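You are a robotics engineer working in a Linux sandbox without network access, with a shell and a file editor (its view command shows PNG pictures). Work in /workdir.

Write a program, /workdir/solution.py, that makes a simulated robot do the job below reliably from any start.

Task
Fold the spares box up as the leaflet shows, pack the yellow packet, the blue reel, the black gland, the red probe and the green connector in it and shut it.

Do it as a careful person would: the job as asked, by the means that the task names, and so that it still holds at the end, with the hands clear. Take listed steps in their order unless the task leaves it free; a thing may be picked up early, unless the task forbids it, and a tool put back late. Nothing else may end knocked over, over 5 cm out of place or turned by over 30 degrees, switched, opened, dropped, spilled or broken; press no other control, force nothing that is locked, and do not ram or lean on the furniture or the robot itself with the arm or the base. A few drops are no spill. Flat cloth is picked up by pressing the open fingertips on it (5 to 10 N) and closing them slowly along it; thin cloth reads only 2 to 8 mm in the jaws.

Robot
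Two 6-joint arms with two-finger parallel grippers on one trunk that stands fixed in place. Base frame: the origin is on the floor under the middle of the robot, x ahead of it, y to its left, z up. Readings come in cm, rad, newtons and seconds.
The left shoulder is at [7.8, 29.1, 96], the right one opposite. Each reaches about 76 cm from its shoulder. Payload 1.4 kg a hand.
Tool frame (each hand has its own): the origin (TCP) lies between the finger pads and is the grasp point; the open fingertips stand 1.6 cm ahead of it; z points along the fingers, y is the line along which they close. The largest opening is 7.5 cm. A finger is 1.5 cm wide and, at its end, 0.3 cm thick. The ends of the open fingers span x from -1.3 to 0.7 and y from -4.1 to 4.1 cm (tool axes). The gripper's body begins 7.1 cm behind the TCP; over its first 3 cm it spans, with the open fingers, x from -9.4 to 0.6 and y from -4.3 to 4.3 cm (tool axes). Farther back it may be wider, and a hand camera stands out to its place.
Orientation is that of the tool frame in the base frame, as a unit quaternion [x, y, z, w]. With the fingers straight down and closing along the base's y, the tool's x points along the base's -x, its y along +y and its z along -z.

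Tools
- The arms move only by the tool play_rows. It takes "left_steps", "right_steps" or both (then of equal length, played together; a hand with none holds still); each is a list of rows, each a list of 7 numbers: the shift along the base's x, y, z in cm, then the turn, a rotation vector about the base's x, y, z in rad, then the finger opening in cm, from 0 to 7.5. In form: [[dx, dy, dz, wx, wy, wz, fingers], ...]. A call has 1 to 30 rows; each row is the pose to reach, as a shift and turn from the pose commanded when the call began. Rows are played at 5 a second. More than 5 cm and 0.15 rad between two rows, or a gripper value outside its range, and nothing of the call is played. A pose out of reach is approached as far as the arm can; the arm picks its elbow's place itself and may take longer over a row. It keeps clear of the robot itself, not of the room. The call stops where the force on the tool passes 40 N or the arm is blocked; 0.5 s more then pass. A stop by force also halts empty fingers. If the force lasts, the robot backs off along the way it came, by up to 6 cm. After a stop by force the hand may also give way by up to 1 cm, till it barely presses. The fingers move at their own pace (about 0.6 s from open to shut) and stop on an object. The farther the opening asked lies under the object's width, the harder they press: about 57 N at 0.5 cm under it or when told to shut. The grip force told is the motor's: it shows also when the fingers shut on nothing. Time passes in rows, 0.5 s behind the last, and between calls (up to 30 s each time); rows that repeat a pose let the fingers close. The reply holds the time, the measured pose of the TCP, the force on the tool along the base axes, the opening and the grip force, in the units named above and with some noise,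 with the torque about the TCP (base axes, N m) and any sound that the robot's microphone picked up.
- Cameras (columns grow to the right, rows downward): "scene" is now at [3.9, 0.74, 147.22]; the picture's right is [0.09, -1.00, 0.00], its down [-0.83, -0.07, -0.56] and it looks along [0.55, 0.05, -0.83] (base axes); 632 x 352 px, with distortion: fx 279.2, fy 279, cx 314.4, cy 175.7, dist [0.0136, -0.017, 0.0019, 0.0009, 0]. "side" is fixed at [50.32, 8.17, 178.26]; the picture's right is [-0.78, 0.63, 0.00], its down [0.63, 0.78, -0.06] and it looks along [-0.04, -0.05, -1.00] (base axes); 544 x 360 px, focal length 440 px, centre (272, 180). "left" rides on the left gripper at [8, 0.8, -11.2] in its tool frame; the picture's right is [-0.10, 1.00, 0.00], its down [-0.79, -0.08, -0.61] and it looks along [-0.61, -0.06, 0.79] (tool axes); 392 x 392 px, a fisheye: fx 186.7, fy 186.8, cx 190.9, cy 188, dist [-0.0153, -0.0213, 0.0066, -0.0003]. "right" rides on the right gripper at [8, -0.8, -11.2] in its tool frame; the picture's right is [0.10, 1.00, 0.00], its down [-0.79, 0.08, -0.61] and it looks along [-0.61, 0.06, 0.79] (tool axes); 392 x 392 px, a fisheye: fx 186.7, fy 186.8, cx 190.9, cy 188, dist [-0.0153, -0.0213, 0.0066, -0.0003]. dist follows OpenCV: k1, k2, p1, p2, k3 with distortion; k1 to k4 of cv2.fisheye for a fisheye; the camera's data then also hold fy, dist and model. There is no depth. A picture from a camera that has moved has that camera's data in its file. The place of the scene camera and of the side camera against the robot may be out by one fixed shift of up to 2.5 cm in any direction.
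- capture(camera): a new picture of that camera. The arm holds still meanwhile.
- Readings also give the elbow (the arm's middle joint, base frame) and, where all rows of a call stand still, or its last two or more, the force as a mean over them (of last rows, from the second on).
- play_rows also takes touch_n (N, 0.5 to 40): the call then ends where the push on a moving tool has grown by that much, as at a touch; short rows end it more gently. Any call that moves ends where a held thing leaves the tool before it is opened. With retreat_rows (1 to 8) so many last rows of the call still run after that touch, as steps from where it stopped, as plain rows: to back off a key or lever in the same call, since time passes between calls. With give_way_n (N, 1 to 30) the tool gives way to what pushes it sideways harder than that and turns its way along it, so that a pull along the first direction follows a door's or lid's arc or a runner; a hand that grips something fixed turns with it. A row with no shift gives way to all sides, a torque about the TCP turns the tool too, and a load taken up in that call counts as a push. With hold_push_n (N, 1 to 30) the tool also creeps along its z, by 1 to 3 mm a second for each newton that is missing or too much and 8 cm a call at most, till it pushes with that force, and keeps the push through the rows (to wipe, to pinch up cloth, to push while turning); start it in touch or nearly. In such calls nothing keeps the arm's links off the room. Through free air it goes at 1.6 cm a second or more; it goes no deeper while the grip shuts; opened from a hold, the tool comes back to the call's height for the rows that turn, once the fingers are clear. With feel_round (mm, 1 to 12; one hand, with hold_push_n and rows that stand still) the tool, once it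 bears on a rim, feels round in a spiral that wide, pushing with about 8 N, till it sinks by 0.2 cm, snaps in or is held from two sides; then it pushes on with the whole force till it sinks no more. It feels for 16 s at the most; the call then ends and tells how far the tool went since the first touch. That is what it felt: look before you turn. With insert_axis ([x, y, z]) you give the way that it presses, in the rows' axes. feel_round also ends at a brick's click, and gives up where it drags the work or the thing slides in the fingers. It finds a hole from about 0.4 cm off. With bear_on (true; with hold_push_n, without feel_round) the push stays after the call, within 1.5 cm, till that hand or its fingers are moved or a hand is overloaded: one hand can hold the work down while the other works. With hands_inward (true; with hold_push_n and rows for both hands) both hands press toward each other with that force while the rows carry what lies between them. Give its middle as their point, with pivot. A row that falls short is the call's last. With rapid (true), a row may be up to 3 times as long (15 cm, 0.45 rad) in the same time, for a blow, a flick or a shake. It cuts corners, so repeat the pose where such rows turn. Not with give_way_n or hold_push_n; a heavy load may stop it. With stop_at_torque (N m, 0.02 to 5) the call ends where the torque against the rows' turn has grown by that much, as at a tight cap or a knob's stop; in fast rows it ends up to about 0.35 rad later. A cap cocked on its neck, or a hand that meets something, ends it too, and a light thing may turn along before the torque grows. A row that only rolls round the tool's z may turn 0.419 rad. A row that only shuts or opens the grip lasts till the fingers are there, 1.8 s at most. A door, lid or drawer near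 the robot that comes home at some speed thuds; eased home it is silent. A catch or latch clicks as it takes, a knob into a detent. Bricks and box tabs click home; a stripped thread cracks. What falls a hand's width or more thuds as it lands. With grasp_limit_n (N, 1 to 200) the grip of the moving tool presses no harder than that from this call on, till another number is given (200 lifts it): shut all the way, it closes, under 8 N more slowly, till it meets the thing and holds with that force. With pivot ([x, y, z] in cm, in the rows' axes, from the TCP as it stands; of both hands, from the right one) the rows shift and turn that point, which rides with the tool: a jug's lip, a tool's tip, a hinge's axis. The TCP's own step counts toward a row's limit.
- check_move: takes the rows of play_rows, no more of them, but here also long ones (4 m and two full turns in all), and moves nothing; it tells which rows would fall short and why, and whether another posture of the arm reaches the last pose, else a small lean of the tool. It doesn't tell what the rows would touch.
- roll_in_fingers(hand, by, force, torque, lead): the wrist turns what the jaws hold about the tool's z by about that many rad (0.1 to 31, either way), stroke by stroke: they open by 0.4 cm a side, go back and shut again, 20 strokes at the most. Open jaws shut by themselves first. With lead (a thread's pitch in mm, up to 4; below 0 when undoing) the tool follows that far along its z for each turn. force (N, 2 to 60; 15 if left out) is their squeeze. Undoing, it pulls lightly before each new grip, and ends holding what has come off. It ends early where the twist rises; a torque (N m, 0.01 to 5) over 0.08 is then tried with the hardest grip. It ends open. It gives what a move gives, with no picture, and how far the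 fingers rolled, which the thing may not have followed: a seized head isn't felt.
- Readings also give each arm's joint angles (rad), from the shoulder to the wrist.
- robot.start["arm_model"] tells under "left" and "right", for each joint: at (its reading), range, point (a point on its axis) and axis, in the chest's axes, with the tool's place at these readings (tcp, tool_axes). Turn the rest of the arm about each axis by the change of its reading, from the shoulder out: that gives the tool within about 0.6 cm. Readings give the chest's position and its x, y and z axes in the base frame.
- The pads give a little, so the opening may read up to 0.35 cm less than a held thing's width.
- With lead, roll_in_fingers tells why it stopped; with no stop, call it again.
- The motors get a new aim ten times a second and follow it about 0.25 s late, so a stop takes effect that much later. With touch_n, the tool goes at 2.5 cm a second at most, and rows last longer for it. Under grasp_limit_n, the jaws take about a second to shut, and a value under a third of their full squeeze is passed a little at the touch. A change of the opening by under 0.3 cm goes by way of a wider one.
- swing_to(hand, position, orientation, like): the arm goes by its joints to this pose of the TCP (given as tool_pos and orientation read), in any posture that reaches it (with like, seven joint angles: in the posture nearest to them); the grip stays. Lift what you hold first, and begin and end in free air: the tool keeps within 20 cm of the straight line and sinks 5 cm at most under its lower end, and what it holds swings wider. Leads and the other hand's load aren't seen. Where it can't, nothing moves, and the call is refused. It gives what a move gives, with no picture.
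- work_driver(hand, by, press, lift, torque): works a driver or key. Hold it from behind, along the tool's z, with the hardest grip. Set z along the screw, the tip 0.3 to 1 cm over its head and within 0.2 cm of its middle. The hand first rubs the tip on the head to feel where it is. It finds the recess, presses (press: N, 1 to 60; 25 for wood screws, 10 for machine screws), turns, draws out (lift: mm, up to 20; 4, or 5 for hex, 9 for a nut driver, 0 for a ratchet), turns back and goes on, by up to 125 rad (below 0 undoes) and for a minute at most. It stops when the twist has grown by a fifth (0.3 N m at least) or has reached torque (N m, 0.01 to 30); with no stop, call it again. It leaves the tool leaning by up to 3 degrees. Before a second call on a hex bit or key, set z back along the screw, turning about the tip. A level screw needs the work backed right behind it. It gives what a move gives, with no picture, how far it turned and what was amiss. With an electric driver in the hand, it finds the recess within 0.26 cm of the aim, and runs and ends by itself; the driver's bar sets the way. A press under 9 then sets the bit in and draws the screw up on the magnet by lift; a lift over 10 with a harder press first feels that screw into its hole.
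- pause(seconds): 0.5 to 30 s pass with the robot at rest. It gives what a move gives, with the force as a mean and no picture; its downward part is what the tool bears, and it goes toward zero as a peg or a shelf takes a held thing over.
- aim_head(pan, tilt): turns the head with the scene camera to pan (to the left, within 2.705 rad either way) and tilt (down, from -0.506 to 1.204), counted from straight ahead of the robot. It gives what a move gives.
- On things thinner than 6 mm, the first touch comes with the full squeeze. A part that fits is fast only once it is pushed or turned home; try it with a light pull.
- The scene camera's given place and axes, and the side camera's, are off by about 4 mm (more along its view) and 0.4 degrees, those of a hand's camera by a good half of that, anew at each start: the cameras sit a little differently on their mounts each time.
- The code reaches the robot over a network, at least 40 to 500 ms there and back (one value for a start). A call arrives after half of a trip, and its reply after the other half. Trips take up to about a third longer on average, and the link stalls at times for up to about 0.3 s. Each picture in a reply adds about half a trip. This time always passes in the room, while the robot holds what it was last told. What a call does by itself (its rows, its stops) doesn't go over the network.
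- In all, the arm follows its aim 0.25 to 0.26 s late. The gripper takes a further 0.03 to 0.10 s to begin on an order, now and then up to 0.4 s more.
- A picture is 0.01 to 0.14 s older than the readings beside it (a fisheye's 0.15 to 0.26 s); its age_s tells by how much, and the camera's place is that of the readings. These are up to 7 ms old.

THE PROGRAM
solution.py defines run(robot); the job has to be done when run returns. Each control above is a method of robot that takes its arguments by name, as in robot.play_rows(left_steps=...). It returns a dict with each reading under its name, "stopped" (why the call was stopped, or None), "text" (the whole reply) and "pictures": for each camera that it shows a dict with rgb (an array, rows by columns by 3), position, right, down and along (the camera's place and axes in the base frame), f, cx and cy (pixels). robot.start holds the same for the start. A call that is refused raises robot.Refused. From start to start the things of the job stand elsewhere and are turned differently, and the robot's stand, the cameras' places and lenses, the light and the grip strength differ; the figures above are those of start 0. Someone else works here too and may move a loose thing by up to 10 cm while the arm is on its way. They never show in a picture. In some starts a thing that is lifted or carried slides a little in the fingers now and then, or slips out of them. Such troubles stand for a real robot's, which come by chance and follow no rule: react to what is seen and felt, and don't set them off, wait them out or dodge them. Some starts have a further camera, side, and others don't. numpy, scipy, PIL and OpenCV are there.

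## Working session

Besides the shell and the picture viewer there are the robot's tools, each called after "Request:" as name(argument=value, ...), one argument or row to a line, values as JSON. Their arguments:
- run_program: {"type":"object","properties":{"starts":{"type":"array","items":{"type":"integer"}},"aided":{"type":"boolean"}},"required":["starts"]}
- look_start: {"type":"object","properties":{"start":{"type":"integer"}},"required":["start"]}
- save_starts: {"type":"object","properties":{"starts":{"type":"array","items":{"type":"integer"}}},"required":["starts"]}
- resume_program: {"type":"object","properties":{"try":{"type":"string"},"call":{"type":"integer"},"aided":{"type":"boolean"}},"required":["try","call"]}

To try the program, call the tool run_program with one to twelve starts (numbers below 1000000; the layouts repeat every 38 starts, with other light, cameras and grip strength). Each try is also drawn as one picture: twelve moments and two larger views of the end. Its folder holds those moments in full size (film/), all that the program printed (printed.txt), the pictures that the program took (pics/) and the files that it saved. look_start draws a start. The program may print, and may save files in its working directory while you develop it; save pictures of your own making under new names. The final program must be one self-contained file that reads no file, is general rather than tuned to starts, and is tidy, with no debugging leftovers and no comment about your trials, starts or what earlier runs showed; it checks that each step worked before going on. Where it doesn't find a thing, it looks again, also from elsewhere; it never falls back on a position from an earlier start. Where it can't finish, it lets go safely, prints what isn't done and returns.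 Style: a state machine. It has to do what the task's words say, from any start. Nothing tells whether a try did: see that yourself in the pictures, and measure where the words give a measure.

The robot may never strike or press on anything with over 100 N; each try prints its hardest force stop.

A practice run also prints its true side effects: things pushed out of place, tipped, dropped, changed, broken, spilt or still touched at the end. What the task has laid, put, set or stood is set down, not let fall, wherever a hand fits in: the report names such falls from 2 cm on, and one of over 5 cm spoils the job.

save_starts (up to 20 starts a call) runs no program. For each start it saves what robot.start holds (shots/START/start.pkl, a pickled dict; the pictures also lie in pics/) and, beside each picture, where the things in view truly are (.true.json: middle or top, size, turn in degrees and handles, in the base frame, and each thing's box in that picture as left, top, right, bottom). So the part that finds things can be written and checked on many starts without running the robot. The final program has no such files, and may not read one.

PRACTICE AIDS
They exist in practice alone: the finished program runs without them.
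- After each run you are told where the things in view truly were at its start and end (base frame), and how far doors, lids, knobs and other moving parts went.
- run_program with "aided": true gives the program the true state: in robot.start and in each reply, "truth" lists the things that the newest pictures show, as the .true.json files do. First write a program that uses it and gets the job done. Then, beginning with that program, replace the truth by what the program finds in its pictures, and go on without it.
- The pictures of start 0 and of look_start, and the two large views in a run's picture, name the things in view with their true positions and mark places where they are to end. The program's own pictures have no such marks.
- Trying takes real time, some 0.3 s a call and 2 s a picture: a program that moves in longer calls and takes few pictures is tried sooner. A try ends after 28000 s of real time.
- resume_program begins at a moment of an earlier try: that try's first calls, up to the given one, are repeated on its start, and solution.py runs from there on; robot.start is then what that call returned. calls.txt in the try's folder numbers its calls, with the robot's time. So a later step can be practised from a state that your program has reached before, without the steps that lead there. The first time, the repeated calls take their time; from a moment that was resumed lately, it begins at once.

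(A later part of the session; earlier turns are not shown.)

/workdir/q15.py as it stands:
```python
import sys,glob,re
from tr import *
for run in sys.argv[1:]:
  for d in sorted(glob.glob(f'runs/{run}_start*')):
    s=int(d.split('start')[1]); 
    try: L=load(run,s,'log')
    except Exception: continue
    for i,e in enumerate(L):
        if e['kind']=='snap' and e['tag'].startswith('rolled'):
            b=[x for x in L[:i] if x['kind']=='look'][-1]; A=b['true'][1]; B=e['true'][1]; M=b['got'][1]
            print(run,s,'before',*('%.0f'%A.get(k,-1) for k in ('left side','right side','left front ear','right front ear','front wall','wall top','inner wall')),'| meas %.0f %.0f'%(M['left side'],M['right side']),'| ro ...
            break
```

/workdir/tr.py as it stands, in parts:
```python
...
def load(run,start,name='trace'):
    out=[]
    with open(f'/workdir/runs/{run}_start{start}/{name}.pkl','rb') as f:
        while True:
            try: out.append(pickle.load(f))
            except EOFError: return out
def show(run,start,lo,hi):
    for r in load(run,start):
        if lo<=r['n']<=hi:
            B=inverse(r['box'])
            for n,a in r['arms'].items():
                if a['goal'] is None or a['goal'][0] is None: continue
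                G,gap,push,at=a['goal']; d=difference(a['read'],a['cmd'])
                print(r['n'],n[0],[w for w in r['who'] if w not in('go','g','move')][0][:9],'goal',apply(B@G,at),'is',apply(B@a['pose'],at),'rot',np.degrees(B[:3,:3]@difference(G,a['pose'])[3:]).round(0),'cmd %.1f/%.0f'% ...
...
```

```bash
cd /workdir; sed -n 32,228p p/7_hands.py
```

```text
        return self.bench.box

    def own_end(self, arm):
        return -Y if arm is self.front_arm else Y

    def inward(self, arm, tilt):
        """Fingers closing across the box and the hand leaning toward its own end, away from the other hand."""
        return facing(-bearing(self.own_end(arm)), tilt)

    def hold_down(self, arm, y, tilt=30):
        arm.press(self.box.way((0, y, CARD), self.inward(arm, tilt), 0, -20 * Z, vec(0.6, 0, TIP[2])))

    def drag(self, goal):
        """Slides the box to the goal under the fingertips of both hands."""
        boxes = [self.box.changed(blend(self.box.pose, goal, share)) for share in np.linspace(0, 1, 5)]
        angles, paths = self.box.angles, {}
        front_spots = (-3,) if max(angles.values()) > 60 else (-10, -4) if angles['wall top'] > 5 else (-15, -10, -4)
        for arm, spots in ((self.front_arm, front_spots), (self.lid_arm, (22, 17))):
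            def plan(y, tilt):
                points = [apply(box.pose, (0, y, CARD)) for box in boxes]
                R = facing(bearing(points[2] - arm.chain.shoulder), tilt)
                push = 8 * (0.55 * unit(points[-1] - points[0]) - Z)
                return [Way.to(points[0], R, 0, -8 * Z), *(Way.to(point, R, 0, push) for point in points[1:])]

            paths[arm] = arm.plan(plan, [(y, tilt) for tilt in (10, 20, 30, 40) for y in spots], 2)
            arm.travel(paths[arm][0].moved(6 * Z))
        self.rig.move({arm: [path[0].moved(Z)] for arm, path in paths.items()})
        self.rig.move({arm: [path[0].moved(-0.5 * Z), path[0]] for arm, path in paths.items()}, 0.5, grasp_limit_n=200)
        self.bench.box = boxes[2]
        self.rig.move(paths, 1.2, hold=1)
        ends = {arm: path[-1] for arm, path in paths.items()}
        for _ in range(3):
            lags = {arm: (path[-1].point - apply(arm.pose(path[-1].push), TIP)) * (1, 1, 0) for arm, path in paths.items()}
            if max(map(norm, lags.values())) < 0.3:
                break
            ends = {arm: replace(end, pose=pose(None, np.clip(lags[arm], -1, 1)) @ end.pose) for arm, end in ends.items()}
            self.rig.move({arm: [end] for arm, end in ends.items()}, 0.6, hold=1)
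        self.rig.move({arm: [Way(arm.pose()).moved(Z * z) for z in (0, 0.6, 1.5, 6)] for arm in paths})
        self.bench.box = boxes[-1]

    def pinch_up(self, arm, name, start, attempt):
        """Starts a crease: one fingertip holds the card down inside it while the other lifts the panel by its edge."""
        panel, flat, top = PANELS[name], start < (8 if name == 'wall top' else 13), 39 if name == 'wall top' else 48
        out, length = vec(*panel.out), panel.length
        edge = length * cosd(max(0, start - 6))
        inside = 1.4 if name == 'wall top' else 0.8 if flat else 1.5
        wide, (level, force) = min(WIDE, inside + edge + 0.75), STROKES[attempt % len(STROKES)]
        if not flat:
            level, force = -1.5, min(force, 19)

        def poser(sign, lean, along):
            def way(tilt, gap, force=0, x=0, z=0, order=None):
                R = tool_axes(out * sind(tilt) - Z * cosd(tilt), sign * out) @ turn(Y, lean * max(tilt, 0) / top)
                point = panel.hinge + out * (x - inside) + np.cross(Z, out) * along + Z * (z + CARD / 2)
                inner_tip = vec(TIP[0] - 0.55 * np.sign(lean), -sign * (gap / 2 + 0.15), TIP[2])
                return self.box.way(point, R, gap if order is None else order, -force * Z, inner_tip)
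            return way

        def plan(*option):
            way = poser(*option)
            return [way(0, 7, z=6), way(level, 7, force), way(25, 5, 16), way(top, 4, 12), way(top, 4, z=2)]

        shifts = (0, -1.5, 1.5) if 'wing' in name else (0, -2, 2, -4, 4)
        options = sorted(product((1, -1), (0, -10, 10, -20, 20), shifts), key=lambda o: abs(o[1]) + 1.7 * abs(o[2]))
        way = poser(*arm.choose(plan, options, 2)[0])
        arm.travel(way(level, wide, z=6))
        arm.go(way(level, wide, z=3.2))
        arm.settle(way(level, wide, z=0.9))
        landing = way(level, wide, z=-0.6)
        arm.go(landing, step=0.5, hold=1)
        error = (apply(arm.pose(-3 * Z), landing.at) - way(level, wide).point) @ self.box.pose[:3, :3]
        way = partial(way, x=error @ out, z=error[2] - 0.12 * flat)
        arm.go(way(level, wide, force), step=0.6)

        def span(tilt, fold, inside=inside):
            if fold > 90 + tilt:
                return inside * sind(fold) / sind(fold - tilt)
            return inside * cosd(tilt) + length * cosd(fold - tilt) - 0.15

        shut = inside + length - 1.2 if flat else 0
        arm.go(way(level, span(level, start), force, order=shut), hold=3, grasp_limit_n=7)
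        if flat:
            tilts = (*np.arange(level + 0.3, 0, 0.32), 0, 1, 2, 3.5)
            arm.go(*(way(tilt, span(0, 0) - 0.15, force, order=shut) for tilt in tilts))
        gap = arm.gap
        if name == 'wall top' and flat and gap < length + 0.35:
            # The inner fingertip has slid up to the crease: going on would bend the inner wall's crease instead.
            return arm.go(way(3.5, gap, 3, order=gap + 0.5), way(3.5, wide, z=0.5), way(3.5, wide, z=7))
        arm.go(way(3.5 * flat, gap, force, order=shut), grasp_limit_n=11)
        inside_now = max(0, gap + 0.15 - length * cosd(start))
        ahead = bearing((inside_now + length * cosd(start), length * sind(start))) - level
        ways = []
        for tilt in np.linspace(3.5, top, 9)[1:]:
            fold = tilt + ahead + np.degrees(np.arcsin(min(1, inside_now * sind(tilt + ahead) / length)))
            ways.append(way(tilt, span(tilt, fold, inside_now), np.interp(tilt, (10, 50), (force, 11.5)), order=0.8 * shut))
        arm.go(*ways[:-1], arm.eased(ways[-1]), step=4, hold=1)
        gap, arm.trim = arm.gap, np.zeros(6)
        tip = apply(arm.pose(), way(top, gap).at) - way(top, gap, x=0).point
        way, wide = partial(way, x=tip @ self.box.pose[:3, :3] @ out), min(WIDE, max(gap + 1, 3 + inside))
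        arm.go(way(top, gap, 3, order=gap + 0.5), way(top, wide, z=0.5), way(top / 2, wide, z=2.7), way(top / 2, wide, z=7))

    def bear_on(self, panel, hinge, fold, R, moment):
        """The waypoint at which the shut fingers bear on a panel's outside, folded that far, with that moment in N cm."""
        # On a short wing the tips reach farther past the edge and bear toward the hinge, so as not to slide off.
        bite, drag = (2, 0.15) if 'wing' in panel.name else (1.3, 0)
        out = vec(*panel.out)
        radial, normal = out * cosd(fold) + Z * sind(fold), Z * cosd(fold) - out * sind(fold)
        edge, corners = hinge + radial * panel.length, FINGERS[FINGERS[:, 2] > -bite - 0.15] @ R.T
        if fold > 90:
            point = edge - radial * bite - normal * ((corners @ normal).max() + CARD / 2)
            return self.box.way(point, R, 0, (normal - drag * radial) * moment / (panel.length - bite))
        depth = min(bite, edge[2] - 0.45)
        corners = corners[corners[:, 2] <= depth + 0.1]
        point = edge - Z * depth + out * (((corners - Z * depth) @ normal).max() + CARD / 2) / sind(fold)
        slope = min(90 - fold, 30)
        lever = (panel.length - 1.3 * (fold / 90) ** 4) * sind(fold + slope)
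        return self.box.way(point, R, 0, (Z * sind(slope) - out * cosd(slope)) * moment / lever)

    def push_over(self, arm, name, top, moment, force=0):
        """Folds a started panel to that angle, from where it springs back. Beyond 135 degrees it is pressed down."""
        panel, start = PANELS[name], max(15, self.box.angles[name])
        out = vec(*panel.out)
        away = self.own_end(arm) * abs(out[0]) + self.sense * X * abs(out[1])
        hinge = panel.hinge + away * (3 if 'side' in name else 0.5)
        outward, aside = np.array([out, self.own_end(arm)]) @ self.box.pose[:3, :3].T
        steep = min(top, 135)

        def turned(tilt, lean, roll):
            R = tool_axes(-Z - out * np.tan(np.radians(tilt)) - away * np.tan(np.radians(lean)), np.cross(out, Z))
            return R @ turn(Z, roll)

        def plan(*option):
            at = partial(self.bear_on, panel, hinge, R=turned(*option))
            ways = [at(fold, moment=moment * min((fold - start + 5) / 55, 0.5 + fold / 260))
                    for fold in np.linspace(start, steep, 10)]
            down = force * unit(at(top, moment=1).push)
            ways += [replace(at(135 + (top - 135) * share, moment=0), push=ways[9].push * (1 - share) + down * share)
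                     for share in (0.5, 1) if force]
            back = [at(steep, moment=0.6 * moment)]
            back += [at(fold, moment=0).moved(0.3 * Z) for fold in np.linspace(steep, 0.57 * top - 3, 4)[1:]]
            return [ways[0].moved(1.5 * outward + Z * z) for z in (8, 0.7, 0)] + ways + back + [back[-1].moved(5 * Z + outward + 3 * aside)]

        if out[0]:
            options = sorted(product((0, 10, -10), (18, 28, 8), range(-150, 181, 30)),
                             key=lambda o: abs(abs(o[2]) - 90) / 30 + abs(o[0] - 4) / 10 + abs(o[1] - 20) / 12)
        else:
            options = product((25, 12, 0), (0, 15, 30), (90, -90))
        options = [option for option in options if (FINGERS[:32] @ turned(*option).T @ -out).max() < 1.25]
        ways = [arm.eased(way) for way in arm.plan(plan, options, 0.9)]
        arm.travel(ways[0])
        arm.settle(ways[1])
        if 'side' in name:
            arm.go(*ways[2:13], step=1)
        else:
            arm.go(*ways[2:11], step=1)
            arm.settle(ways[10], 0.07)
            arm.settle(ways[12], 0.07 if force else 0.1)
        if force:
            arm.go(*ways[13:15], step=1, hold=2)
            self.rig.pause(8)
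        arm.trim = np.zeros(6)
        arm.go(*ways[-5:], step=1.5)

    def fold_ear(self, arm, name):
        """Swings an ear in with the fingertips and then squeezes it against its side."""
        sx, sy = np.sign(PANELS[name].hinge[:2])
        out, start = sx * X, min(self.box.angles[name], 60)
        outer = -np.sign(self.inward(arm, 0)[:, 1] @ out)

        def turned(lean, tilt, roll):
            R = turn(np.cross(out, Z), -tilt) @ self.inward(arm, lean)
            return R @ turn(Z, roll * np.sign(-R[:, 1] @ out))

        def overhang(option):
            return (FINGERS[:72] @ turned(*option[:3]).T @ -out).max()

        def plan(lean, tilt, roll, last_tilt):
            def swing(fold, radius, off, gap=0, push=1.5, up=0):
                share = np.clip((fold - 35) / 55, 0, 1)
                radial, normal = vec(-sx * sind(fold), sy * cosd(fold), 0), vec(sx * cosd(fold), sy * sind(fold), 0)
                return self.box.way(vec(9.15 * sx, 6.83 * sy, 1.2 + share + up) + radial * radius + normal * off,
                                    turned(lean, tilt + (last_tilt - tilt) * share, roll * (1 - share)), gap,
                                    -normal * push, TIP + Y * outer * gap / 2)

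            def astride(gap, y, x=0, up=0):
                return self.box.way((sx * (9.45 - gap / 2 - x), sy * y, 2.2 + up), turned(lean, last_tilt, 0), gap)

            return [swing(start, 4.7, 2.4, 0, 0, 5.5), swing(start, 4.7, 2.4, 0, 0),
                    *(swing(fold, np.interp(fold, (0, 50), (4.8, 4.4)), 0.7) for fold in np.linspace(start, max(start, 50), 5)),
                    swing(70, 4.2, 0.8, 3), swing(90, 4.1, 1, 5.7), swing(110, 4.1, 0.8, 5.3), swing(130, 4, 0.6, 3.9),
                    astride(2.6, 3.8), astride(0.9, 3.5),
                    astride(0.9, 3.5, 0.6), astride(2.2, 3.8, 0.7), astride(3.3, 4.8, 0.7), astride(3.8, 6.2, 0.7),
                    astride(3.8, 7.5, 0.6), astride(3.8, 8.8, 0.3), astride(3.8, 9, 0, 4.5)]

        options = [option for option in product((30, 22), (20, 12, 5, -3), (0, 30, 60, 90), (0, -8, 8))
                   if overhang(option) < 0.8 and (option[0] == 30 or option[1] == 20)]
        options.sort(key=lambda option: max(overhang(option), 0.62) + option[2] / 3000 + abs(option[3]) / 100)
```

```bash
cd /workdir; cat tr.py; grep -n "" runs/066_start32/printed.txt | sed -n 1,200p | cut -c1-220 | grep -n -i -E "rolled|down|squeez|let go|look" | head -50
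```

```text
import sys,pickle; sys.path.insert(0,'/workdir/src')
from final import *
np.set_printoptions(precision=2,suppress=True,linewidth=220)
def load(run,start,name='trace'):
    out=[]
    with open(f'/workdir/runs/{run}_start{start}/{name}.pkl','rb') as f:
        while True:
            try: out.append(pickle.load(f))
            except EOFError: return out
def show(run,start,lo,hi):
    for r in load(run,start):
        if lo<=r['n']<=hi:
            B=inverse(r['box'])
            for n,a in r['arms'].items():
                if a['goal'] is None or a['goal'][0] is None: continue
                G,gap,push,at=a['goal']; d=difference(a['read'],a['cmd'])
                print(r['n'],n[0],[w for w in r['who'] if w not in('go','g','move')][0][:9],'goal',apply(B@G,at),'is',apply(B@a['pose'],at),'rot',np.degrees(B[:3,:3]@difference(G,a['pose'])[3:]).round(0),'cmd %.1f/%.0f'%(norm(d[:3]),np.degrees(norm(d[3:]))),'gap',gap if gap is None else round(gap,1),a['gap'],a['ff'],'F',(B[:3,:3]@a['force']).round(0),(r['stop'] or '')[25:60])
if __name__=='__main__': show(sys.argv[1],*map(int,sys.argv[2:]))
def getview(d):
    p=dict(d['pic']); p['rgb']=cv2.imdecode(d['png'],1); v=View(p,None); v.arm=d['arm']; v.pose=d['pose']; v.raw=p; v.tools=d['tools']; return v
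12:12:  look 340s  @43.9,6.1,174 
14:14:  look 368s  @39.8,4.8,183 
16:16:  look 403s  @38.5,5.2,188 
20:20:  look 453s WT=11/11 @38.5,5.2,188 
23:23:  look 492s LS=13/13? @38.5,5.2,188 
26:26:  look 533s LS=32/32? @38.5,5.2,188 
30:30:  look 580s RS=20/20 @38.6,5.2,188 
33:33:  look 618s RS=43/42? @39.2,5.3,188 
36:36:  look 679s LS=86/87? LFE=-8/-9 LBE=-7/-9? @39.1,5.3,188 
39:39:  look 740s RS=90/89? RFE=-13/-14 RBE=-14/-15 @39.2,5.3,188 
41:41:  look 779s  @39.9,0.3,181 
46:46:  look 851s WT=12/11 LS=86/87? LBE=94/96? RS=90/89? RBE=88/94? @40.0,0.5,182 
51:51:  look 937s WT=12/11 LS=88/86? LFE=98/97 RS=86/86 RFE=96/96 @40.0,0.6,182 
53:53:     rolled [ 3.4 -3.   5.4] FW=119 WT=36 IW=3 LS=48 RS=49 LFE=97? RFE=158 @40.3,0.1,182 t0 gap 4.11 f0 [-3.1, 0.4, 15.9] [-1.0, 0.6, 21.4]
55:55:     down 4 17.5 [ 3.3 -3.7  2.2] FW=126 WT=90 IW=6 LS=37 RS=37 LFE=97? RFE=169 @40.8,-0.6,182 t0 gap 3.78 f4 [1.3, 0.0, 16.5] [-1.2, 0.9, 22.1]
58:58:     squeezed [ 2.6 -6.1  4.1] FW=92 WT=162 IW=-20 LS=53 RS=53 LFE=97? RFE=164 @41.0,-0.5,182 t0 gap 0.75 f36 [-4.6, 2.0, 18.9] [-1.6, 0.0, 23.2]
62:62:     squeezed [ 2.9 -5.9  2.8] FW=86 WT=162 IW=-13 LS=54 RS=54 LFE=97? RFE=161 @41.1,-0.6,181 t0 gap 1.59 f57 [0.1, 2.0, 7.3] [-1.1, -0.3, 23.3]
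63:63:     let go [ 7.4 -7.3  9. ] FW=85 WT=152 IW=-3 LS=54 RS=54 LFE=97? RFE=161 @41.1,-0.6,181 t0 gap 6.53 f0 [-0.1, 0.2, 0.1] [-1.1, 0.9, 22.9]
64:64:  look 1059s FW=88/85 WT=72/152 IW=78/-3 RS=86/54 RFE=96/161 POSE 0.5 0.2 -1.0 @41.3,0.0,180 
66:66:     rolled [ 6.3 -6.5  1.3] FW=85 WT=152 IW=-2 LS=54 RS=54 LFE=162? RFE=162 @41.1,-0.6,181 t0 gap 3.96 f1 [-0.8, -0.3, 1.3] [-0.2, 1.3, 20.1]
67:67:     down 0 8 [ 6.3 -6.5  1.3] FW=85 WT=152 IW=-2 LS=54 RS=54 LFE=162? RFE=162 @41.1,-0.6,181 t0 gap 3.96 f1 [-0.8, -0.3, 1.3] [-0.2, 1.3, 20.1]
69:69:     squeezed [ 5.3 -5.8  1.5] FW=83 WT=161 IW=-10 LS=54 RS=54 LFE=162? RFE=159 @41.2,-0.7,181 t0 gap 2.33 f48 [-2.1, 4.1, 6.4] [0.4, 0.4, 19.2]
70:70:     let go [ 6.9 -6.9  8.9] FW=82 WT=155 IW=-3 LS=54 RS=54 LFE=162? RFE=160 @41.2,-0.8,181 t0 gap 6.48 f0 [0.6, 0.2, -0.8] [-0.1, 0.2, 19.8]
71:71:  look 1123s FW=88/82 WT=74/155 IW=72/-3 RFE=96/160 POSE 0.6 0.3 -1.3 @41.5,-0.1,179 share 0.58
73:73:     rolled [ 6.4 -6.5  1.4] FW=83 WT=153 IW=-3 LS=54 RS=54 LFE=160? RFE=161 @41.2,-0.8,181 t0 gap 3.97 f0 [-0.4, 0.2, 0.0] [0.3, 0.0, 20.7]
74:74:     down 0 8 [ 6.4 -6.5  1.4] FW=83 WT=153 IW=-3 LS=54 RS=54 LFE=160? RFE=161 @41.2,-0.8,181 t0 gap 3.97 f0 [-0.4, 0.2, 0.0] [0.3, 0.0, 20.7]
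76:76:     squeezed [ 5.4 -5.8  1.6] FW=82 WT=161 IW=-9 LS=54 RS=54 LFE=160? RFE=159 @41.4,-0.9,179 t0 gap 2.22 f50 [-2.0, 3.7, 6.4] [-0.2, 0.3, 20.6]
77:77:     let go [ 6.8 -6.8  8.9] FW=82 WT=155 IW=-3 LS=54 RS=54 LFE=160? RFE=159 @41.4,-0.9,179 t0 gap 6.50 f0 [0.3, -0.5, -2.4] [-0.5, -0.3, 21.2]
78:78:  look 1187s FW=88/82 WT=74/155 IW=72/-3 RFE=96/160 POSE 0.5 0.2 -1.0 @41.6,-0.2,178 share 0.59
80:80:  look 1221s WT=74/155 IW=72/-3 RFE=96/160 POSE 0.9 0.2 -2.1 @40.6,-0.0,177 share 0.51
82:82:     rolled [ 6.3 -6.4  1.4] FW=82 WT=154 IW=-3 LS=54 RS=54 LFE=160? RFE=161 @40.0,-0.7,180 t0 gap 3.98 f0 [-1.5, 0.9, 1.6] [0.0, 0.9, 20.1]
83:83:     down 0 8 [ 6.3 -6.4  1.4] FW=82 WT=154 IW=-3 LS=54 RS=54 LFE=160? RFE=161 @40.0,-0.7,180 t0 gap 3.98 f0 [-1.5, 0.9, 1.6] [0.0, 0.9, 20.1]
85:85:     squeezed [ 5.2 -5.7  1.8] FW=80 WT=161 IW=-7 LS=54 RS=54 LFE=160? RFE=158 @40.2,-0.9,178 t1 gap 2.17 f48 [-2.1, 3.7, 7.6] [-0.3, -0.8, 20.0]
86:86:     let go [ 6.9 -6.8  8.9] FW=80 WT=156 IW=-3 LS=54 RS=54 LFE=160? RFE=158 @40.2,-1.0,178 t0 gap 6.51 f0 [0.4, -0.8, -1.1] [-0.7, 0.5, 20.5]
87:87:  look 1282s FW=84/80 WT=76/156 IW=72/-3 RFE=96/159 @40.3,-0.4,177 share 0.59
89:89:     rolled [ 6.4 -6.6  1.3] FW=82 WT=155 IW=-3 LS=54 RS=54 LFE=159? RFE=160 @40.2,-1.0,178 t0 gap 3.88 f0 [-0.3, 0.4, 0.3] [-0.9, 0.3, 20.3]
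90:90:     down 0 8 [ 6.4 -6.6  1.3] FW=82 WT=155 IW=-3 LS=54 RS=54 LFE=159? RFE=160 @40.2,-1.0,178 t0 gap 3.88 f0 [-0.3, 0.4, 0.3] [-0.9, 0.3, 20.3]
92:92:     squeezed [ 5.4 -5.9  1.8] FW=81 WT=161 IW=-8 LS=54 RS=54 LFE=159? RFE=158 @40.3,-1.1,178 t1 gap 2.22 f49 [-2.9, 4.7, 7.9] [1.0, -0.4, 20.7]
95:95:  look 1352s FW=82/81 WT=86/156 IW=66/-3 RS=86/54 RFE=96/159 @40.4,-0.6,176 share 0.58
97:97:     rolled [ 6.4 -6.7  1.2] FW=83 WT=154 IW=-3 LS=54 RS=54 LFE=160? RFE=160 @40.3,-1.2,178 t0 gap 4.01 f0 [-1.3, 1.1, 1.5] [-0.8, 0.4, 19.6]
98:98:     down 0 8 [ 6.4 -6.7  1.2] FW=83 WT=154 IW=-3 LS=54 RS=54 LFE=160? RFE=160 @40.3,-1.2,178 t0 gap 4.01 f0 [-1.3, 1.1, 1.5] [-0.8, 0.4, 19.6]
100:100:     squeezed [ 5.4 -5.9  1.7] FW=81 WT=161 IW=-8 LS=54 RS=54 LFE=160? RFE=158 @40.4,-1.3,177 t1 gap 2.23 f50 [-3.1, 4.4, 7.3] [-0.1, -1.5, 19.9]
103:103:  look 1422s FW=82/81 WT=84/156 IW=66/-3 RS=86/54 RFE=96/159 POSE 0.5 0.1 -1.1 @40.6,-0.8,176 share 0.58
105:105:  look 1461s WT=84/155 IW=66/-3 RFE=96/160 POSE 0.5 0.1 -1.1 @40.0,0.3,181 
107:107:     rolled [ 6.2 -6.6  1.4] FW=82 WT=153 IW=-3 LS=54 RS=54 LFE=160? RFE=161 @39.8,-0.3,182 t0 gap 3.93 f0 [-1.4, 0.2, 2.1] [-1.3, 0.8, 20.7]
108:108:     down 0 8 [ 6.2 -6.6  1.4] FW=82 WT=153 IW=-3 LS=54 RS=54 LFE=160? RFE=161 @39.8,-0.3,182 t0 gap 3.93 f0 [-1.4, 0.2, 2.1] [-1.3, 0.8, 20.7]
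110:110:     squeezed [ 5.4 -5.9  1.7] FW=81 WT=161 IW=-8 LS=54 RS=54 LFE=160? RFE=159 @40.0,-0.4,181 t1 gap 2.25 f48 [-2.4, 4.5, 6.9] [-0.4, -0.6, 20.1]
111:111:     let go [ 7.1 -6.9  8.7] FW=81 WT=156 IW=-3 LS=54 RS=54 LFE=160? RFE=159 @40.0,-0.4,181 t0 gap 6.50 f0 [0.8, 0.3, -0.5] [0.4, -0.3, 20.5]
112:112:  look 1521s FW=82/81 WT=31/156 IW=47/-3 RFE=96/159 POSE 0.4 0.2 -0.9 @40.2,0.1,180 share 0.58
```

```bash
cd /workdir; grep -n "rolled" runs/06[3456]_start*/printed.txt | awk -F'[:]' '{k=$1; if(!(k in s)){s[k]=1; print}}' | sed 's#runs/##; s#/printed.txt:[0-9]*:##' | cut -c1-150; python3 q15.py 066 2>&1 | tail -12
```

```text
063_start12     rolled [ 4.  -5.5  3.8] FW=81 WT=56 IW=62 LS=92 RS=89 LFE=96? RFE=96 @41.4,-0.2,183 t0 gap 4.17 f9 [-3.3, 3.7, 13.0] [-0.8, 1.0, 20.2]
063_start13     rolled [ 4.  -5.7  3.1] FW=83 WT=68 IW=61 LS=91 RS=92 LFE=92? RFE=92 @39.5,0.7,182 t0 gap 4.01 f4 [-0.7, 1.8, 8.3] [0.7, -0.6, 20.5]
063_start15     rolled [-4.  -5.7  2.7] FW=89 WT=97 IW=28 LS=90 RS=90 LFE=91 RFE=93? @39.8,-1.1,359 t0 gap 4.01 f1 [-1.0, -0.7, 19.4] [0.0, 0.6, 4.4]
063_start18     rolled [ 4.2 -5.6  2.7] FW=88 WT=97 IW=28 LS=90 RS=90 LFE=91? RFE=90 @41.4,0.5,182 t0 gap 3.99 f0 [-0.3, 0.2, 4.4] [0.0, 0.9, 19.2]
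063_start19     rolled [ 4.8 -5.5  2.6] FW=88 WT=97 IW=29 LS=90 RS=90 LFE=91? RFE=90 @40.5,1.1,181 t0 gap 4.06 f0 [0.6, -0.1, 4.4] [0.6, 0.1, 18.1]
063_start22     rolled [ 4.3 -5.6  2.8] FW=89 WT=97 IW=26 LS=90 RS=90 LFE=95? RFE=92 @40.4,1.1,182 t0 gap 4.17 f7 [0.5, -0.9, 4.6] [-1.2, 0.7, 20.7]
063_start3     rolled [ 4.  -5.4  3.1] FW=87 WT=92 IW=28 LS=92 RS=91 LFE=94? RFE=92 @40.3,0.1,182 t0 gap 4.06 f1 [0.9, -0.5, 6.2] [-1.0, -1.1, 22.4]
063_start34     rolled [ 4.5 -5.5  2.6] FW=89 WT=98 IW=26 LS=90 RS=90 LFE=93? RFE=91 @40.6,0.1,182 t0 gap 4.04 f2 [0.2, 0.0, 5.1] [-0.2, 0.3, 21.0]
063_start36     rolled [-4.6 -5.5  2.5] FW=88 WT=97 IW=32 LS=90 RS=90 LFE=90 RFE=94? @39.1,-6.6,359 t0 gap 4.05 f1 [0.1, -0.3, 21.0] [0.9, -0.1, 4.4]
063_start5     rolled [ 3.5 -5.1  3.5] FW=80 WT=68 IW=55 LS=92 RS=92 LFE=93? RFE=93 @41.3,-0.5,183 t0 gap 4.04 f3 [-0.6, 1.5, 8.3] [-0.3, 1.0, 19.3]
063_start7     rolled [ 4.8 -5.8  2.3] FW=88 WT=97 IW=35 LS=90 RS=90 LFE=95? RFE=90 @40.0,0.8,183 t0 gap 4.12 f1 [-0.1, -0.3, 3.9] [-1.1, 0.1, 21.2]
063_start9     rolled [ 4.2 -5.6  2.5] FW=88 WT=96 IW=40 LS=90 RS=90 LFE=95? RFE=90 @40.8,0.2,182 t0 gap 4.10 f0 [0.3, -0.7, 3.8] [0.7, -0.1, 19.9]
064_start10     rolled [ 4.3 -5.4  2.7] FW=89 WT=97 IW=27 LS=90 RS=90 LFE=94? RFE=91 @41.4,0.5,183 t0 gap 4.12 f1 [0.4, 0.3, 2.7] [-1.0, -0.5, 20.0]
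064_start11     rolled [ 3.9 -5.3  3.1] FW=91 WT=98 IW=19 LS=91 RS=91 LFE=93? RFE=93 @39.6,0.5,183 t0 gap 4.14 f1 [0.4, 0.7, 5.3] [-1.7, -0.6, 21.0]
064_start12     rolled [ 4.2 -5.2  3. ] FW=91 WT=98 IW=20 LS=90 RS=90 LFE=94? RFE=93 @41.3,-0.3,182 t0 gap 3.95 f3 [-1.2, 2.0, 7.6] [0.1, 0.0, 20.0]
064_start16     rolled [ 4.7 -5.4  2.4] FW=86 WT=19 IW=113 LS=87 RS=87 LFE=92? RFE=89 @40.4,1.5,183 t0 gap 4.09 f0 [0.1, 0.1, 3.1] [0.2, 0.0, 21.0]
064_start17     rolled [ 4.2 -5.6  2.9] FW=90 WT=97 IW=26 LS=91 RS=91 LFE=91? RFE=93 @40.2,0.1,181 t0 gap 3.23 f4 [-0.7, 1.2, 6.0] [0.3, -0.2, 20.2]
064_start18     rolled [ 4.  -5.4  3.1] FW=91 WT=98 IW=20 LS=90 RS=90 LFE=90? RFE=93 @40.8,0.4,182 t0 gap 4.17 f1 [-0.7, 0.6, 4.3] [0.0, 0.2, 20.4]
064_start23     rolled [ 4.  -5.4  2.6] FW=89 WT=91 IW=36 LS=89 RS=89 LFE=95? RFE=91 @40.3,0.1,182 t0 gap 4.12 f1 [0.7, -0.1, 3.1] [-0.3, 0.0, 20.2]
064_start24     rolled [ 4.2 -5.3  2.9] FW=91 WT=98 IW=22 LS=90 RS=90 LFE=90? RFE=93 @40.8,0.5,181 t0 gap 4.19 f3 [1.4, -1.2, 3.0] [-0.9, -0.3, 20.5]
064_start25     rolled [ 4.2 -5.5  2.7] FW=90 WT=85 IW=42 LS=89 RS=89 LFE=93? RFE=92 @40.7,0.1,181 t0 gap 4.12 f0 [1.0, 0.5, 2.8] [0.3, 0.3, 20.9]
064_start26     rolled [ 3.9 -5.3  3.1] FW=91 WT=98 IW=18 LS=91 RS=91 LFE=97? RFE=94 @39.9,-0.2,182 t0 gap 4.12 f2 [0.9, -0.4, 5.1] [-1.0, -1.1, 21.7]
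064_start36     rolled [-4.  -5.3  3.1] FW=91 WT=98 IW=21 LS=91 RS=91 LFE=93 RFE=95? @39.0,-7.0,358 t0 gap 4.14 f2 [-0.9, 0.4, 20.6] [0.7, -0.9, 4.7]
064_start6     rolled [ 4.4 -5.5  2.5] FW=89 WT=17 IW=115 LS=85 RS=87 LFE=94? RFE=92 @40.1,-0.1,183 t0 gap 4.16 f1 [-0.1, 0.2, 3.1] [-0.9, -1.1, 19.5]
066_start31     rolled [ 4.1 -5.5  2.7] FW=88 WT=77 IW=53 LS=88 RS=88 LFE=98? RFE=91 @40.9,-0.1,182 t0 gap 4.18 f1 [0.8, 1.2, 3.0] [0.4, -0.3, 20.9]
066_start32     rolled [ 3.4 -3.   5.4] FW=119 WT=36 IW=3 LS=48 RS=49 LFE=97? RFE=158 @40.3,0.1,182 t0 gap 4.11 f0 [-3.1, 0.4, 15.9] [-1.0, 0.6, 21.4]
066_start35     rolled [ 4.1 -5.4  2.9] FW=91 WT=98 IW=24 LS=90 RS=90 LFE=97? RFE=93 @40.1,-0.4,182 t0 gap 3.94 f2 [-2.3, 1.5, 7.5] [0.4, 0.0, 19.0]
066_start37     rolled [ 4.1 -5.5  2.8] FW=91 WT=98 IW=24 LS=91 RS=92 LFE=98? RFE=94 @39.2,0.8,182 t0 gap 4.12 f1 [-0.5, -0.4, 3.7] [-0.5, -1.4, 20.9]
066_start44     rolled [ 4.2 -5.4  2.8] FW=88 WT=86 IW=41 LS=89 RS=89 LFE=94? RFE=90 @40.5,0.9,182 t0 gap 4.16 f1 [0.6, -0.4, 3.7] [-0.4, -0.7, 23.0]
066_start50     rolled [ 4.1 -5.4  2.7] FW=89 WT=80 IW=46 LS=88 RS=88 LFE=97? RFE=92 @41.1,0.6,182 t0 gap 4.13 f0 [1.3, -0.2, 4.0] [-0.7, -0.4, 20.9]
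066_start58     rolled [ 4.1 -5.3  3. ] FW=91 WT=98 IW=21 LS=91 RS=91 LFE=94 RFE=93 @39.6,0.5,182 t0 gap 4.15 f1 [1.0, 0.6, 5.8] [-0.2, -0.2, 22.0]
066_start74     rolled [-4.2 -5.4  3. ] FW=91 WT=98 IW=24 LS=91 RS=92 LFE=93 RFE=94 @38.7,-6.5,358 t0 gap 3.93 f4 [0.5, -0.3, 19.7] [-0.2, -0.1, 4.5]
066 31 before 84 87 98 98 0 15 -1 | meas 86 86 | rolled [ 4.1 -5.5  2.7] 88 77 53 88 88 98 91
066 32 before 86 86 97 96 0 11 -1 | meas 88 86 | rolled [ 3.4 -3.   5.4] 119 36 3 48 49 97 158
066 35 before 87 87 97 97 0 17 -0 | meas 86 84 | rolled [ 4.1 -5.4  2.9] 91 98 24 90 90 97 93
066 37 before 86 89 98 98 0 16 -0 | meas 88 90 | rolled [ 4.1 -5.5  2.8] 91 98 24 91 92 98 94
066 44 before 87 87 94 95 0 5 10 | meas 86 84 | rolled [ 4.2 -5.4  2.8] 88 86 41 89 89 94 90
066 50 before 87 84 97 95 0 16 0 | meas 86 82 | rolled [ 4.1 -5.4  2.7] 89 80 46 88 88 97 92
066 58 before 88 89 99 96 -0 13 -1 | meas 88 90 | rolled [ 4.1 -5.3  3. ] 91 98 21 91 91 94 93
066 74 before 90 90 93 98 0 18 -0 | meas 90 90 | rolled [-4.2 -5.4  3. ] 91 98 24 91 92 93 94
```

```bash
cd /workdir; python3 - <<'E'
from tr import *
for s in (32,31,35):
    L=load('066',s)
    ns=[r['n'] for r in L if 'roll_front' in r['who']]
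    print(s,ns[:12])
    show('066',s,ns[0]+1,ns[0]+7)
E
cat x3.py
```

```text
32 [366, 367, 368, 370, 371, 372, 373, 374, 375, 376, 379, 380]
367 l roll_fron goal [  4.  -19.5   0.7] is [  4.02 -19.54   0.89] rot [-0.  0.  0.] cmd 0.2/0 gap 0 0.0 15.3 F [-0. -1.  1.] 
368 l follow goal [ 4.   -3.55  3.55] is [ 3.27 -0.94  6.44] rot [ 6.  2. -2.] cmd 6.7/12 gap 4.0 4.11 0.1 F [ 3. -1. 16.] 
370 l follow goal [ 4.  -3.6  2.4] is [ 3.25 -0.54  5.49] rot [ 6.  2. -2.] cmd 8.1/14 gap 3.8 3.64 0.0 F [ 5.  1. 19.] 
371 l follow goal [ 4.  -3.6  2.4] is [ 3.18 -0.51  5.42] rot [ 7.  2. -2.] cmd 8.1/14 gap 3.8 3.59 0.2 F [ 5. -4. 22.] 
372 l follow goal [ 4.  -3.6  2.4] is [ 3.38 -0.59  5.26] rot [ 6.  2. -2.] cmd 11.7/22 gap 3.8 3.59 0.1 F [ 4.  3. 22.] 
373 l follow goal [ 4.  -3.6  2.4] is [ 3.14 -0.49  5.31] rot [ 7.  2. -1.] cmd 9.4/17 gap 3.8 3.58 0.0 F [ 5. -3. 24.] 
31 [450, 451, 452, 454, 456]
451 l roll_fron goal [  4.  -19.5   0.7] is [  4.08 -19.52   0.78] rot [0. 0. 0.] cmd 0.1/0 gap 0 0.0 25.0 F [ 0. -0.  0.] 
452 l follow goal [ 4.   -3.55  3.55] is [ 3.94 -3.41  3.48] rot [ 0.  0. -0.] cmd 3.4/6 gap 4.0 4.18 0.9 F [-1. -1.  3.] 
454 l follow goal [ 4.  -3.6  2.4] is [ 4.47 -4.03  1.52] rot [-1. -1. -0.] cmd 3.3/6 gap 3.8 3.69 0.6 F [-1.  2.  2.] 
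456 l follow goal [ 4.  -4.7  1.6] is [ 4.68 -4.55  1.2 ] rot [ 1. -2.  0.] cmd 1.1/3 gap 2.6 2.54 11.3 F [ 2. -2.  1.] 
457 l follow goal [ 4.   -6.05  1.15] is [ 4.58 -5.75  1.67] rot [ 2. -2.  1.] cmd 0.8/3 gap 0 0.85 59.3 F [ 4. -6.  5.] 
35 [389, 390, 391, 393, 395]
390 l roll_fron goal [  4.  -19.5   0.7] is [  4.03 -19.52   0.88] rot [ 0. -0.  0.] cmd 0.2/0 gap 0 0.01 42.2 F [0. 1. 1.] 
391 l follow goal [ 4.   -3.55  3.55] is [ 3.96 -3.29  3.64] rot [ 1.  0. -0.] cmd 3.5/6 gap 4.0 3.94 1.8 F [ 2. -2.  8.] 
393 l follow goal [ 4.  -3.6  2.4] is [ 4.42 -3.55  1.92] rot [ 0. -1. -0.] cmd 3.7/7 gap 3.8 3.81 0.8 F [-0.  1.  5.] 
395 l follow goal [ 4.  -4.7  1.6] is [ 4.5  -4.25  1.41] rot [ 1. -1. -0.] cmd 1.4/3 gap 2.6 2.66 2.7 F [ 1. -0.  2.] 
396 l follow goal [ 4.   -6.05  1.15] is [ 4.47 -5.48  1.7 ] rot [ 3. -2.  1.] cmd 0.9/3 gap 0 0.95 54.9 F [ 2. -4.  6.] 
D.cache=True
F=('front wall','wall top','inner wall','left side','right side','left front ear','right front ear')
def note(s,tag):
    if tag.split()[0] in ('rolled','down','squeezed','relaxed','pressed','eased','let'): snap(tag+' '+str(s.fingertips(s.front_arm)),F,cams=(None,))
Hands.note=note
```

```bash
cd /workdir; python3 q15.py 063 064 2>&1 | tail -26; diff snap/e/final.py snap/g/final.py | head -150
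```

```text
063 12 before 85 84 96 94 0 9 0 | meas 86 82 | rolled [ 4.  -5.5  3.8] 81 56 62 92 89 96 96
063 13 before 87 89 92 95 -0 12 0 | meas 88 90 | rolled [ 4.  -5.7  3.1] 83 68 61 91 92 92 92
063 15 before 84 86 91 93 0 11 4 | meas 84 86 | rolled [-4.  -5.7  2.7] 89 97 28 90 90 91 93
063 18 before 86 86 91 90 0 10 3 | meas 88 86 | rolled [ 4.2 -5.6  2.7] 88 97 28 90 90 91 90
063 19 before 86 88 91 94 0 12 5 | meas 88 88 | rolled [ 4.8 -5.5  2.6] 88 97 29 90 90 91 90
063 22 before 86 85 95 93 0 10 5 | meas 88 84 | rolled [ 4.3 -5.6  2.8] 89 97 26 90 90 95 92
063 3 before 87 85 94 93 0 11 4 | meas 88 82 | rolled [ 4.  -5.4  3.1] 87 92 28 92 91 94 92
063 34 before 84 86 93 93 0 12 3 | meas 84 88 | rolled [ 4.5 -5.5  2.6] 89 98 26 90 90 93 91
063 36 before 88 88 91 94 0 10 5 | meas 88 86 | rolled [-4.6 -5.5  2.5] 88 97 32 90 90 90 94
063 5 before 86 87 93 94 0 11 -1 | meas 86 90 | rolled [ 3.5 -5.1  3.5] 80 68 55 92 92 93 93
063 7 before 87 90 95 94 0 5 8 | meas 88 90 | rolled [ 4.8 -5.8  2.3] 88 97 35 90 90 95 90
063 9 before 87 89 95 94 0 4 13 | meas 88 88 | rolled [ 4.2 -5.6  2.5] 88 96 40 90 90 95 90
064 10 before 89 86 94 94 0 10 5 | meas 90 88 | rolled [ 4.3 -5.4  2.7] 89 97 27 90 90 94 91
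064 11 before 86 90 93 94 -0 12 -1 | meas 86 90 | rolled [ 3.9 -5.3  3.1] 91 98 19 91 91 93 93
064 12 before 88 88 94 96 0 15 -1 | meas 88 84 | rolled [ 4.2 -5.2  3. ] 91 98 20 90 90 94 93
064 16 before 87 87 92 94 0 3 9 | meas 88 84 | rolled [ 4.7 -5.4  2.4] 86 19 113 87 87 92 89
064 17 before 86 87 91 92 0 15 -1 | meas 88 86 | rolled [ 4.2 -5.6  2.9] 90 97 26 91 91 91 93
064 18 before 87 89 90 94 0 11 3 | meas 88 88 | rolled [ 4.  -5.4  3.1] 91 98 20 90 90 90 93
064 23 before 86 86 95 95 0 9 4 | meas 88 86 | rolled [ 4.  -5.4  2.6] 89 91 36 89 89 95 91
064 24 before 85 88 90 92 0 10 2 | meas 86 88 | rolled [ 4.2 -5.3  2.9] 91 98 22 90 90 90 93
064 25 before 85 89 93 94 -0 6 11 | meas 86 88 | rolled [ 4.2 -5.5  2.7] 90 85 42 89 89 93 92
064 26 before 87 90 97 94 0 13 -1 | meas 88 90 | rolled [ 3.9 -5.3  3.1] 91 98 18 91 91 97 94
064 36 before 89 89 91 95 -0 13 -1 | meas 88 88 | rolled [-4.  -5.3  3.1] 91 98 21 91 91 93 95
064 6 before 84 87 94 93 0 2 12 | meas 86 84 | rolled [ 4.4 -5.5  2.5] 89 17 115 85 87 94 92
1292,1293c1292,1293
<         inside = min(1.0 if name == 'wall top' else 0.8 if flat else 1.5, 6.7 - edge)
<         wide, (level, force) = inside + edge + 0.75, STROKES[attempt % len(STROKES)]
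---
>         inside = 1.4 if name == 'wall top' else 0.8 if flat else 1.5
>         wide, (level, force) = min(WIDE, inside + edge + 0.75), STROKES[attempt % len(STROKES)]
1331a1332,1334
>         if name == 'wall top' and flat and gap < length + 0.35:
>             # The inner fingertip has slid up to the crease: going on would bend the inner wall's crease instead.
>             return arm.go(way(3.5, gap, 3, order=gap + 0.5), way(3.5, wide, z=0.5), way(3.5, wide, z=7))
1345,1347c1348,1351
<     def bear_on(self, panel, hinge, fold, R, moment, bite):
<         """The waypoint at which the shut fingers bear on a panel's outside, folded that far, with that moment in N cm.
<         Their tips reach past its edge by the bite."""
---
>     def bear_on(self, panel, hinge, fold, R, moment):
>         """The waypoint at which the shut fingers bear on a panel's outside, folded that far, with that moment in N cm."""
>         # On a short wing the tips reach farther past the edge and bear toward the hinge, so as not to slide off.
>         bite, drag = (2, 0.15) if 'wing' in panel.name else (1.3, 0)
1350c1354
<         edge, corners = hinge + radial * panel.length, FINGERS[:32] @ R.T
---
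>         edge, corners = hinge + radial * panel.length, FINGERS[FINGERS[:, 2] > -bite - 0.15] @ R.T
1352d1355
<             bite = np.interp(fold, (90, 135), (1.3, bite))
1354,1355c1357,1358
<             return self.box.way(point, R, 0, normal * moment / (panel.length - bite))
<         depth = min(1.3, edge[2] - 0.45)
---
>             return self.box.way(point, R, 0, (normal - drag * radial) * moment / (panel.length - bite))
>         depth = min(bite, edge[2] - 0.45)
1362c1365
<     def push_over(self, arm, name, top, moment, force=0, bite=1.3):
---
>     def push_over(self, arm, name, top, moment, force=0):
1376c1379
<             at = partial(self.bear_on, panel, hinge, R=turned(*option), bite=bite)
---
>             at = partial(self.bear_on, panel, hinge, R=turned(*option))
1379c1382
<             down = force * (Z * cosd(top) - outward * sind(top))
---
>             down = force * unit(at(top, moment=1).push)
1394a1398,1403
>         if 'side' in name:
>             arm.go(*ways[2:13], step=1)
>         else:
>             arm.go(*ways[2:11], step=1)
>             arm.settle(ways[10], 0.07)
>             arm.settle(ways[12], 0.07 if force else 0.1)
1396c1405
<             arm.go(*ways[2:-5], step=1, hold=2)
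---
>             arm.go(*ways[13:15], step=1, hold=2)
1398,1400d1406
<         else:
<             arm.go(*ways[2:-5], step=1)
<             arm.settle(ways[-6], 0.1)
1734c1740
< STANDS = {'far side': (38.5, 5, 8, 19.5, 6), 'near edge': (38.5, 5, 8, 15.5, 10), 'near side': (38.5, 5, 8, 15.5, 6),
---
> STANDS = {'far side': (38.5, 5, 8, 19.5, 6), 'near edge': (38.5, 5, 8, 15.5, 10.3), 'near side': (38.5, 5, 8, 15.5, 6),
1846c1852,1853
<     def bring(self, stand):
---
>     def bring(self, stand, crease=(0, 0, 0)):
>         """Drags the box to a stand. A crease that is to be pressed on has to end over the table, or the box would tip."""
1848c1855
<         for _ in range(3):
---
>         for attempt in range(7):
1850c1857,1859
<             if abs(change[0]) < 1.6 and abs(change[1]) < 2.5 and abs(change[5]) < 0.07:
---
>             near = abs(change[0]) < 1.6 and abs(change[1]) < 2.5 and abs(change[5]) < 0.07
>             borne = apply(self.bench.box.pose, crease)[0] > self.bench.front_edge + 0.5
>             if borne and (near or attempt >= 3):
1851a1861,1862
>             if near:
>                 goal = pose(None, 0.4 * X) @ goal
1853a1865
>         raise Stuck('the box does not stay on the table')
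1941c1953
<     def start_crease(self, arm, name, stand):
---
>     def start_crease(self, arm, name, stand, enough):
1943,1944c1955,1956
<         angle = max(0, self.angles[name])
<         if angle > (10.5 if name == 'wall top' else 15 if self.tries[f'creasing the {name}'] >= 4 else 20):
---
>         angle, pushes = max(0, self.angles[name]), self.tries[f'folding the {name}']
>         if angle > enough + 5 * pushes or angle > 15 and self.tries[f'deepening the {name}'] > 1 + pushes:
1946,1947c1958,1960
<         self.must(f'creasing the {name}', 22)
<         self.bring(stand)
---
>         self.tries[f'deepening the {name}'] += angle > 15
>         self.must(f'creasing the {name}', 25)
>         self.bring(stand, PANELS[name].hinge)
1954c1967,1968
<         if any(self.start_crease(hands.front_arm, *task) for task in zip(('wall top', *names), ('far side', 'far side', 'near edge'))):
---
>         creases = zip(('wall top', *names), ('far side', 'far side', 'near edge'), (10.5, 20, 26))
>         if any(self.start_crease(hands.front_arm, *crease) for crease in creases):
2014c2028,2029
<         if any(self.start_crease(hands.lid_arm, *task) for task in zip(names, ('square', 'lid', 'square'))):
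---
>         creases = zip(names, ('square', 'lid', 'square'), (21, 28, 20))
>         if any(self.start_crease(hands.lid_arm, *crease) for crease in creases):
2027c2042
<                         hands.push_over(hands.lid_arm, name, 165, 16, 9.5, min(2.3, 1.2 + 0.5 * self.tries[f'folding the {name}']))
---
>                         hands.push_over(hands.lid_arm, name, 165, (15, 18, 12)[(self.tries[f'folding the {name}'] - 1) % 3], 9.5)
```

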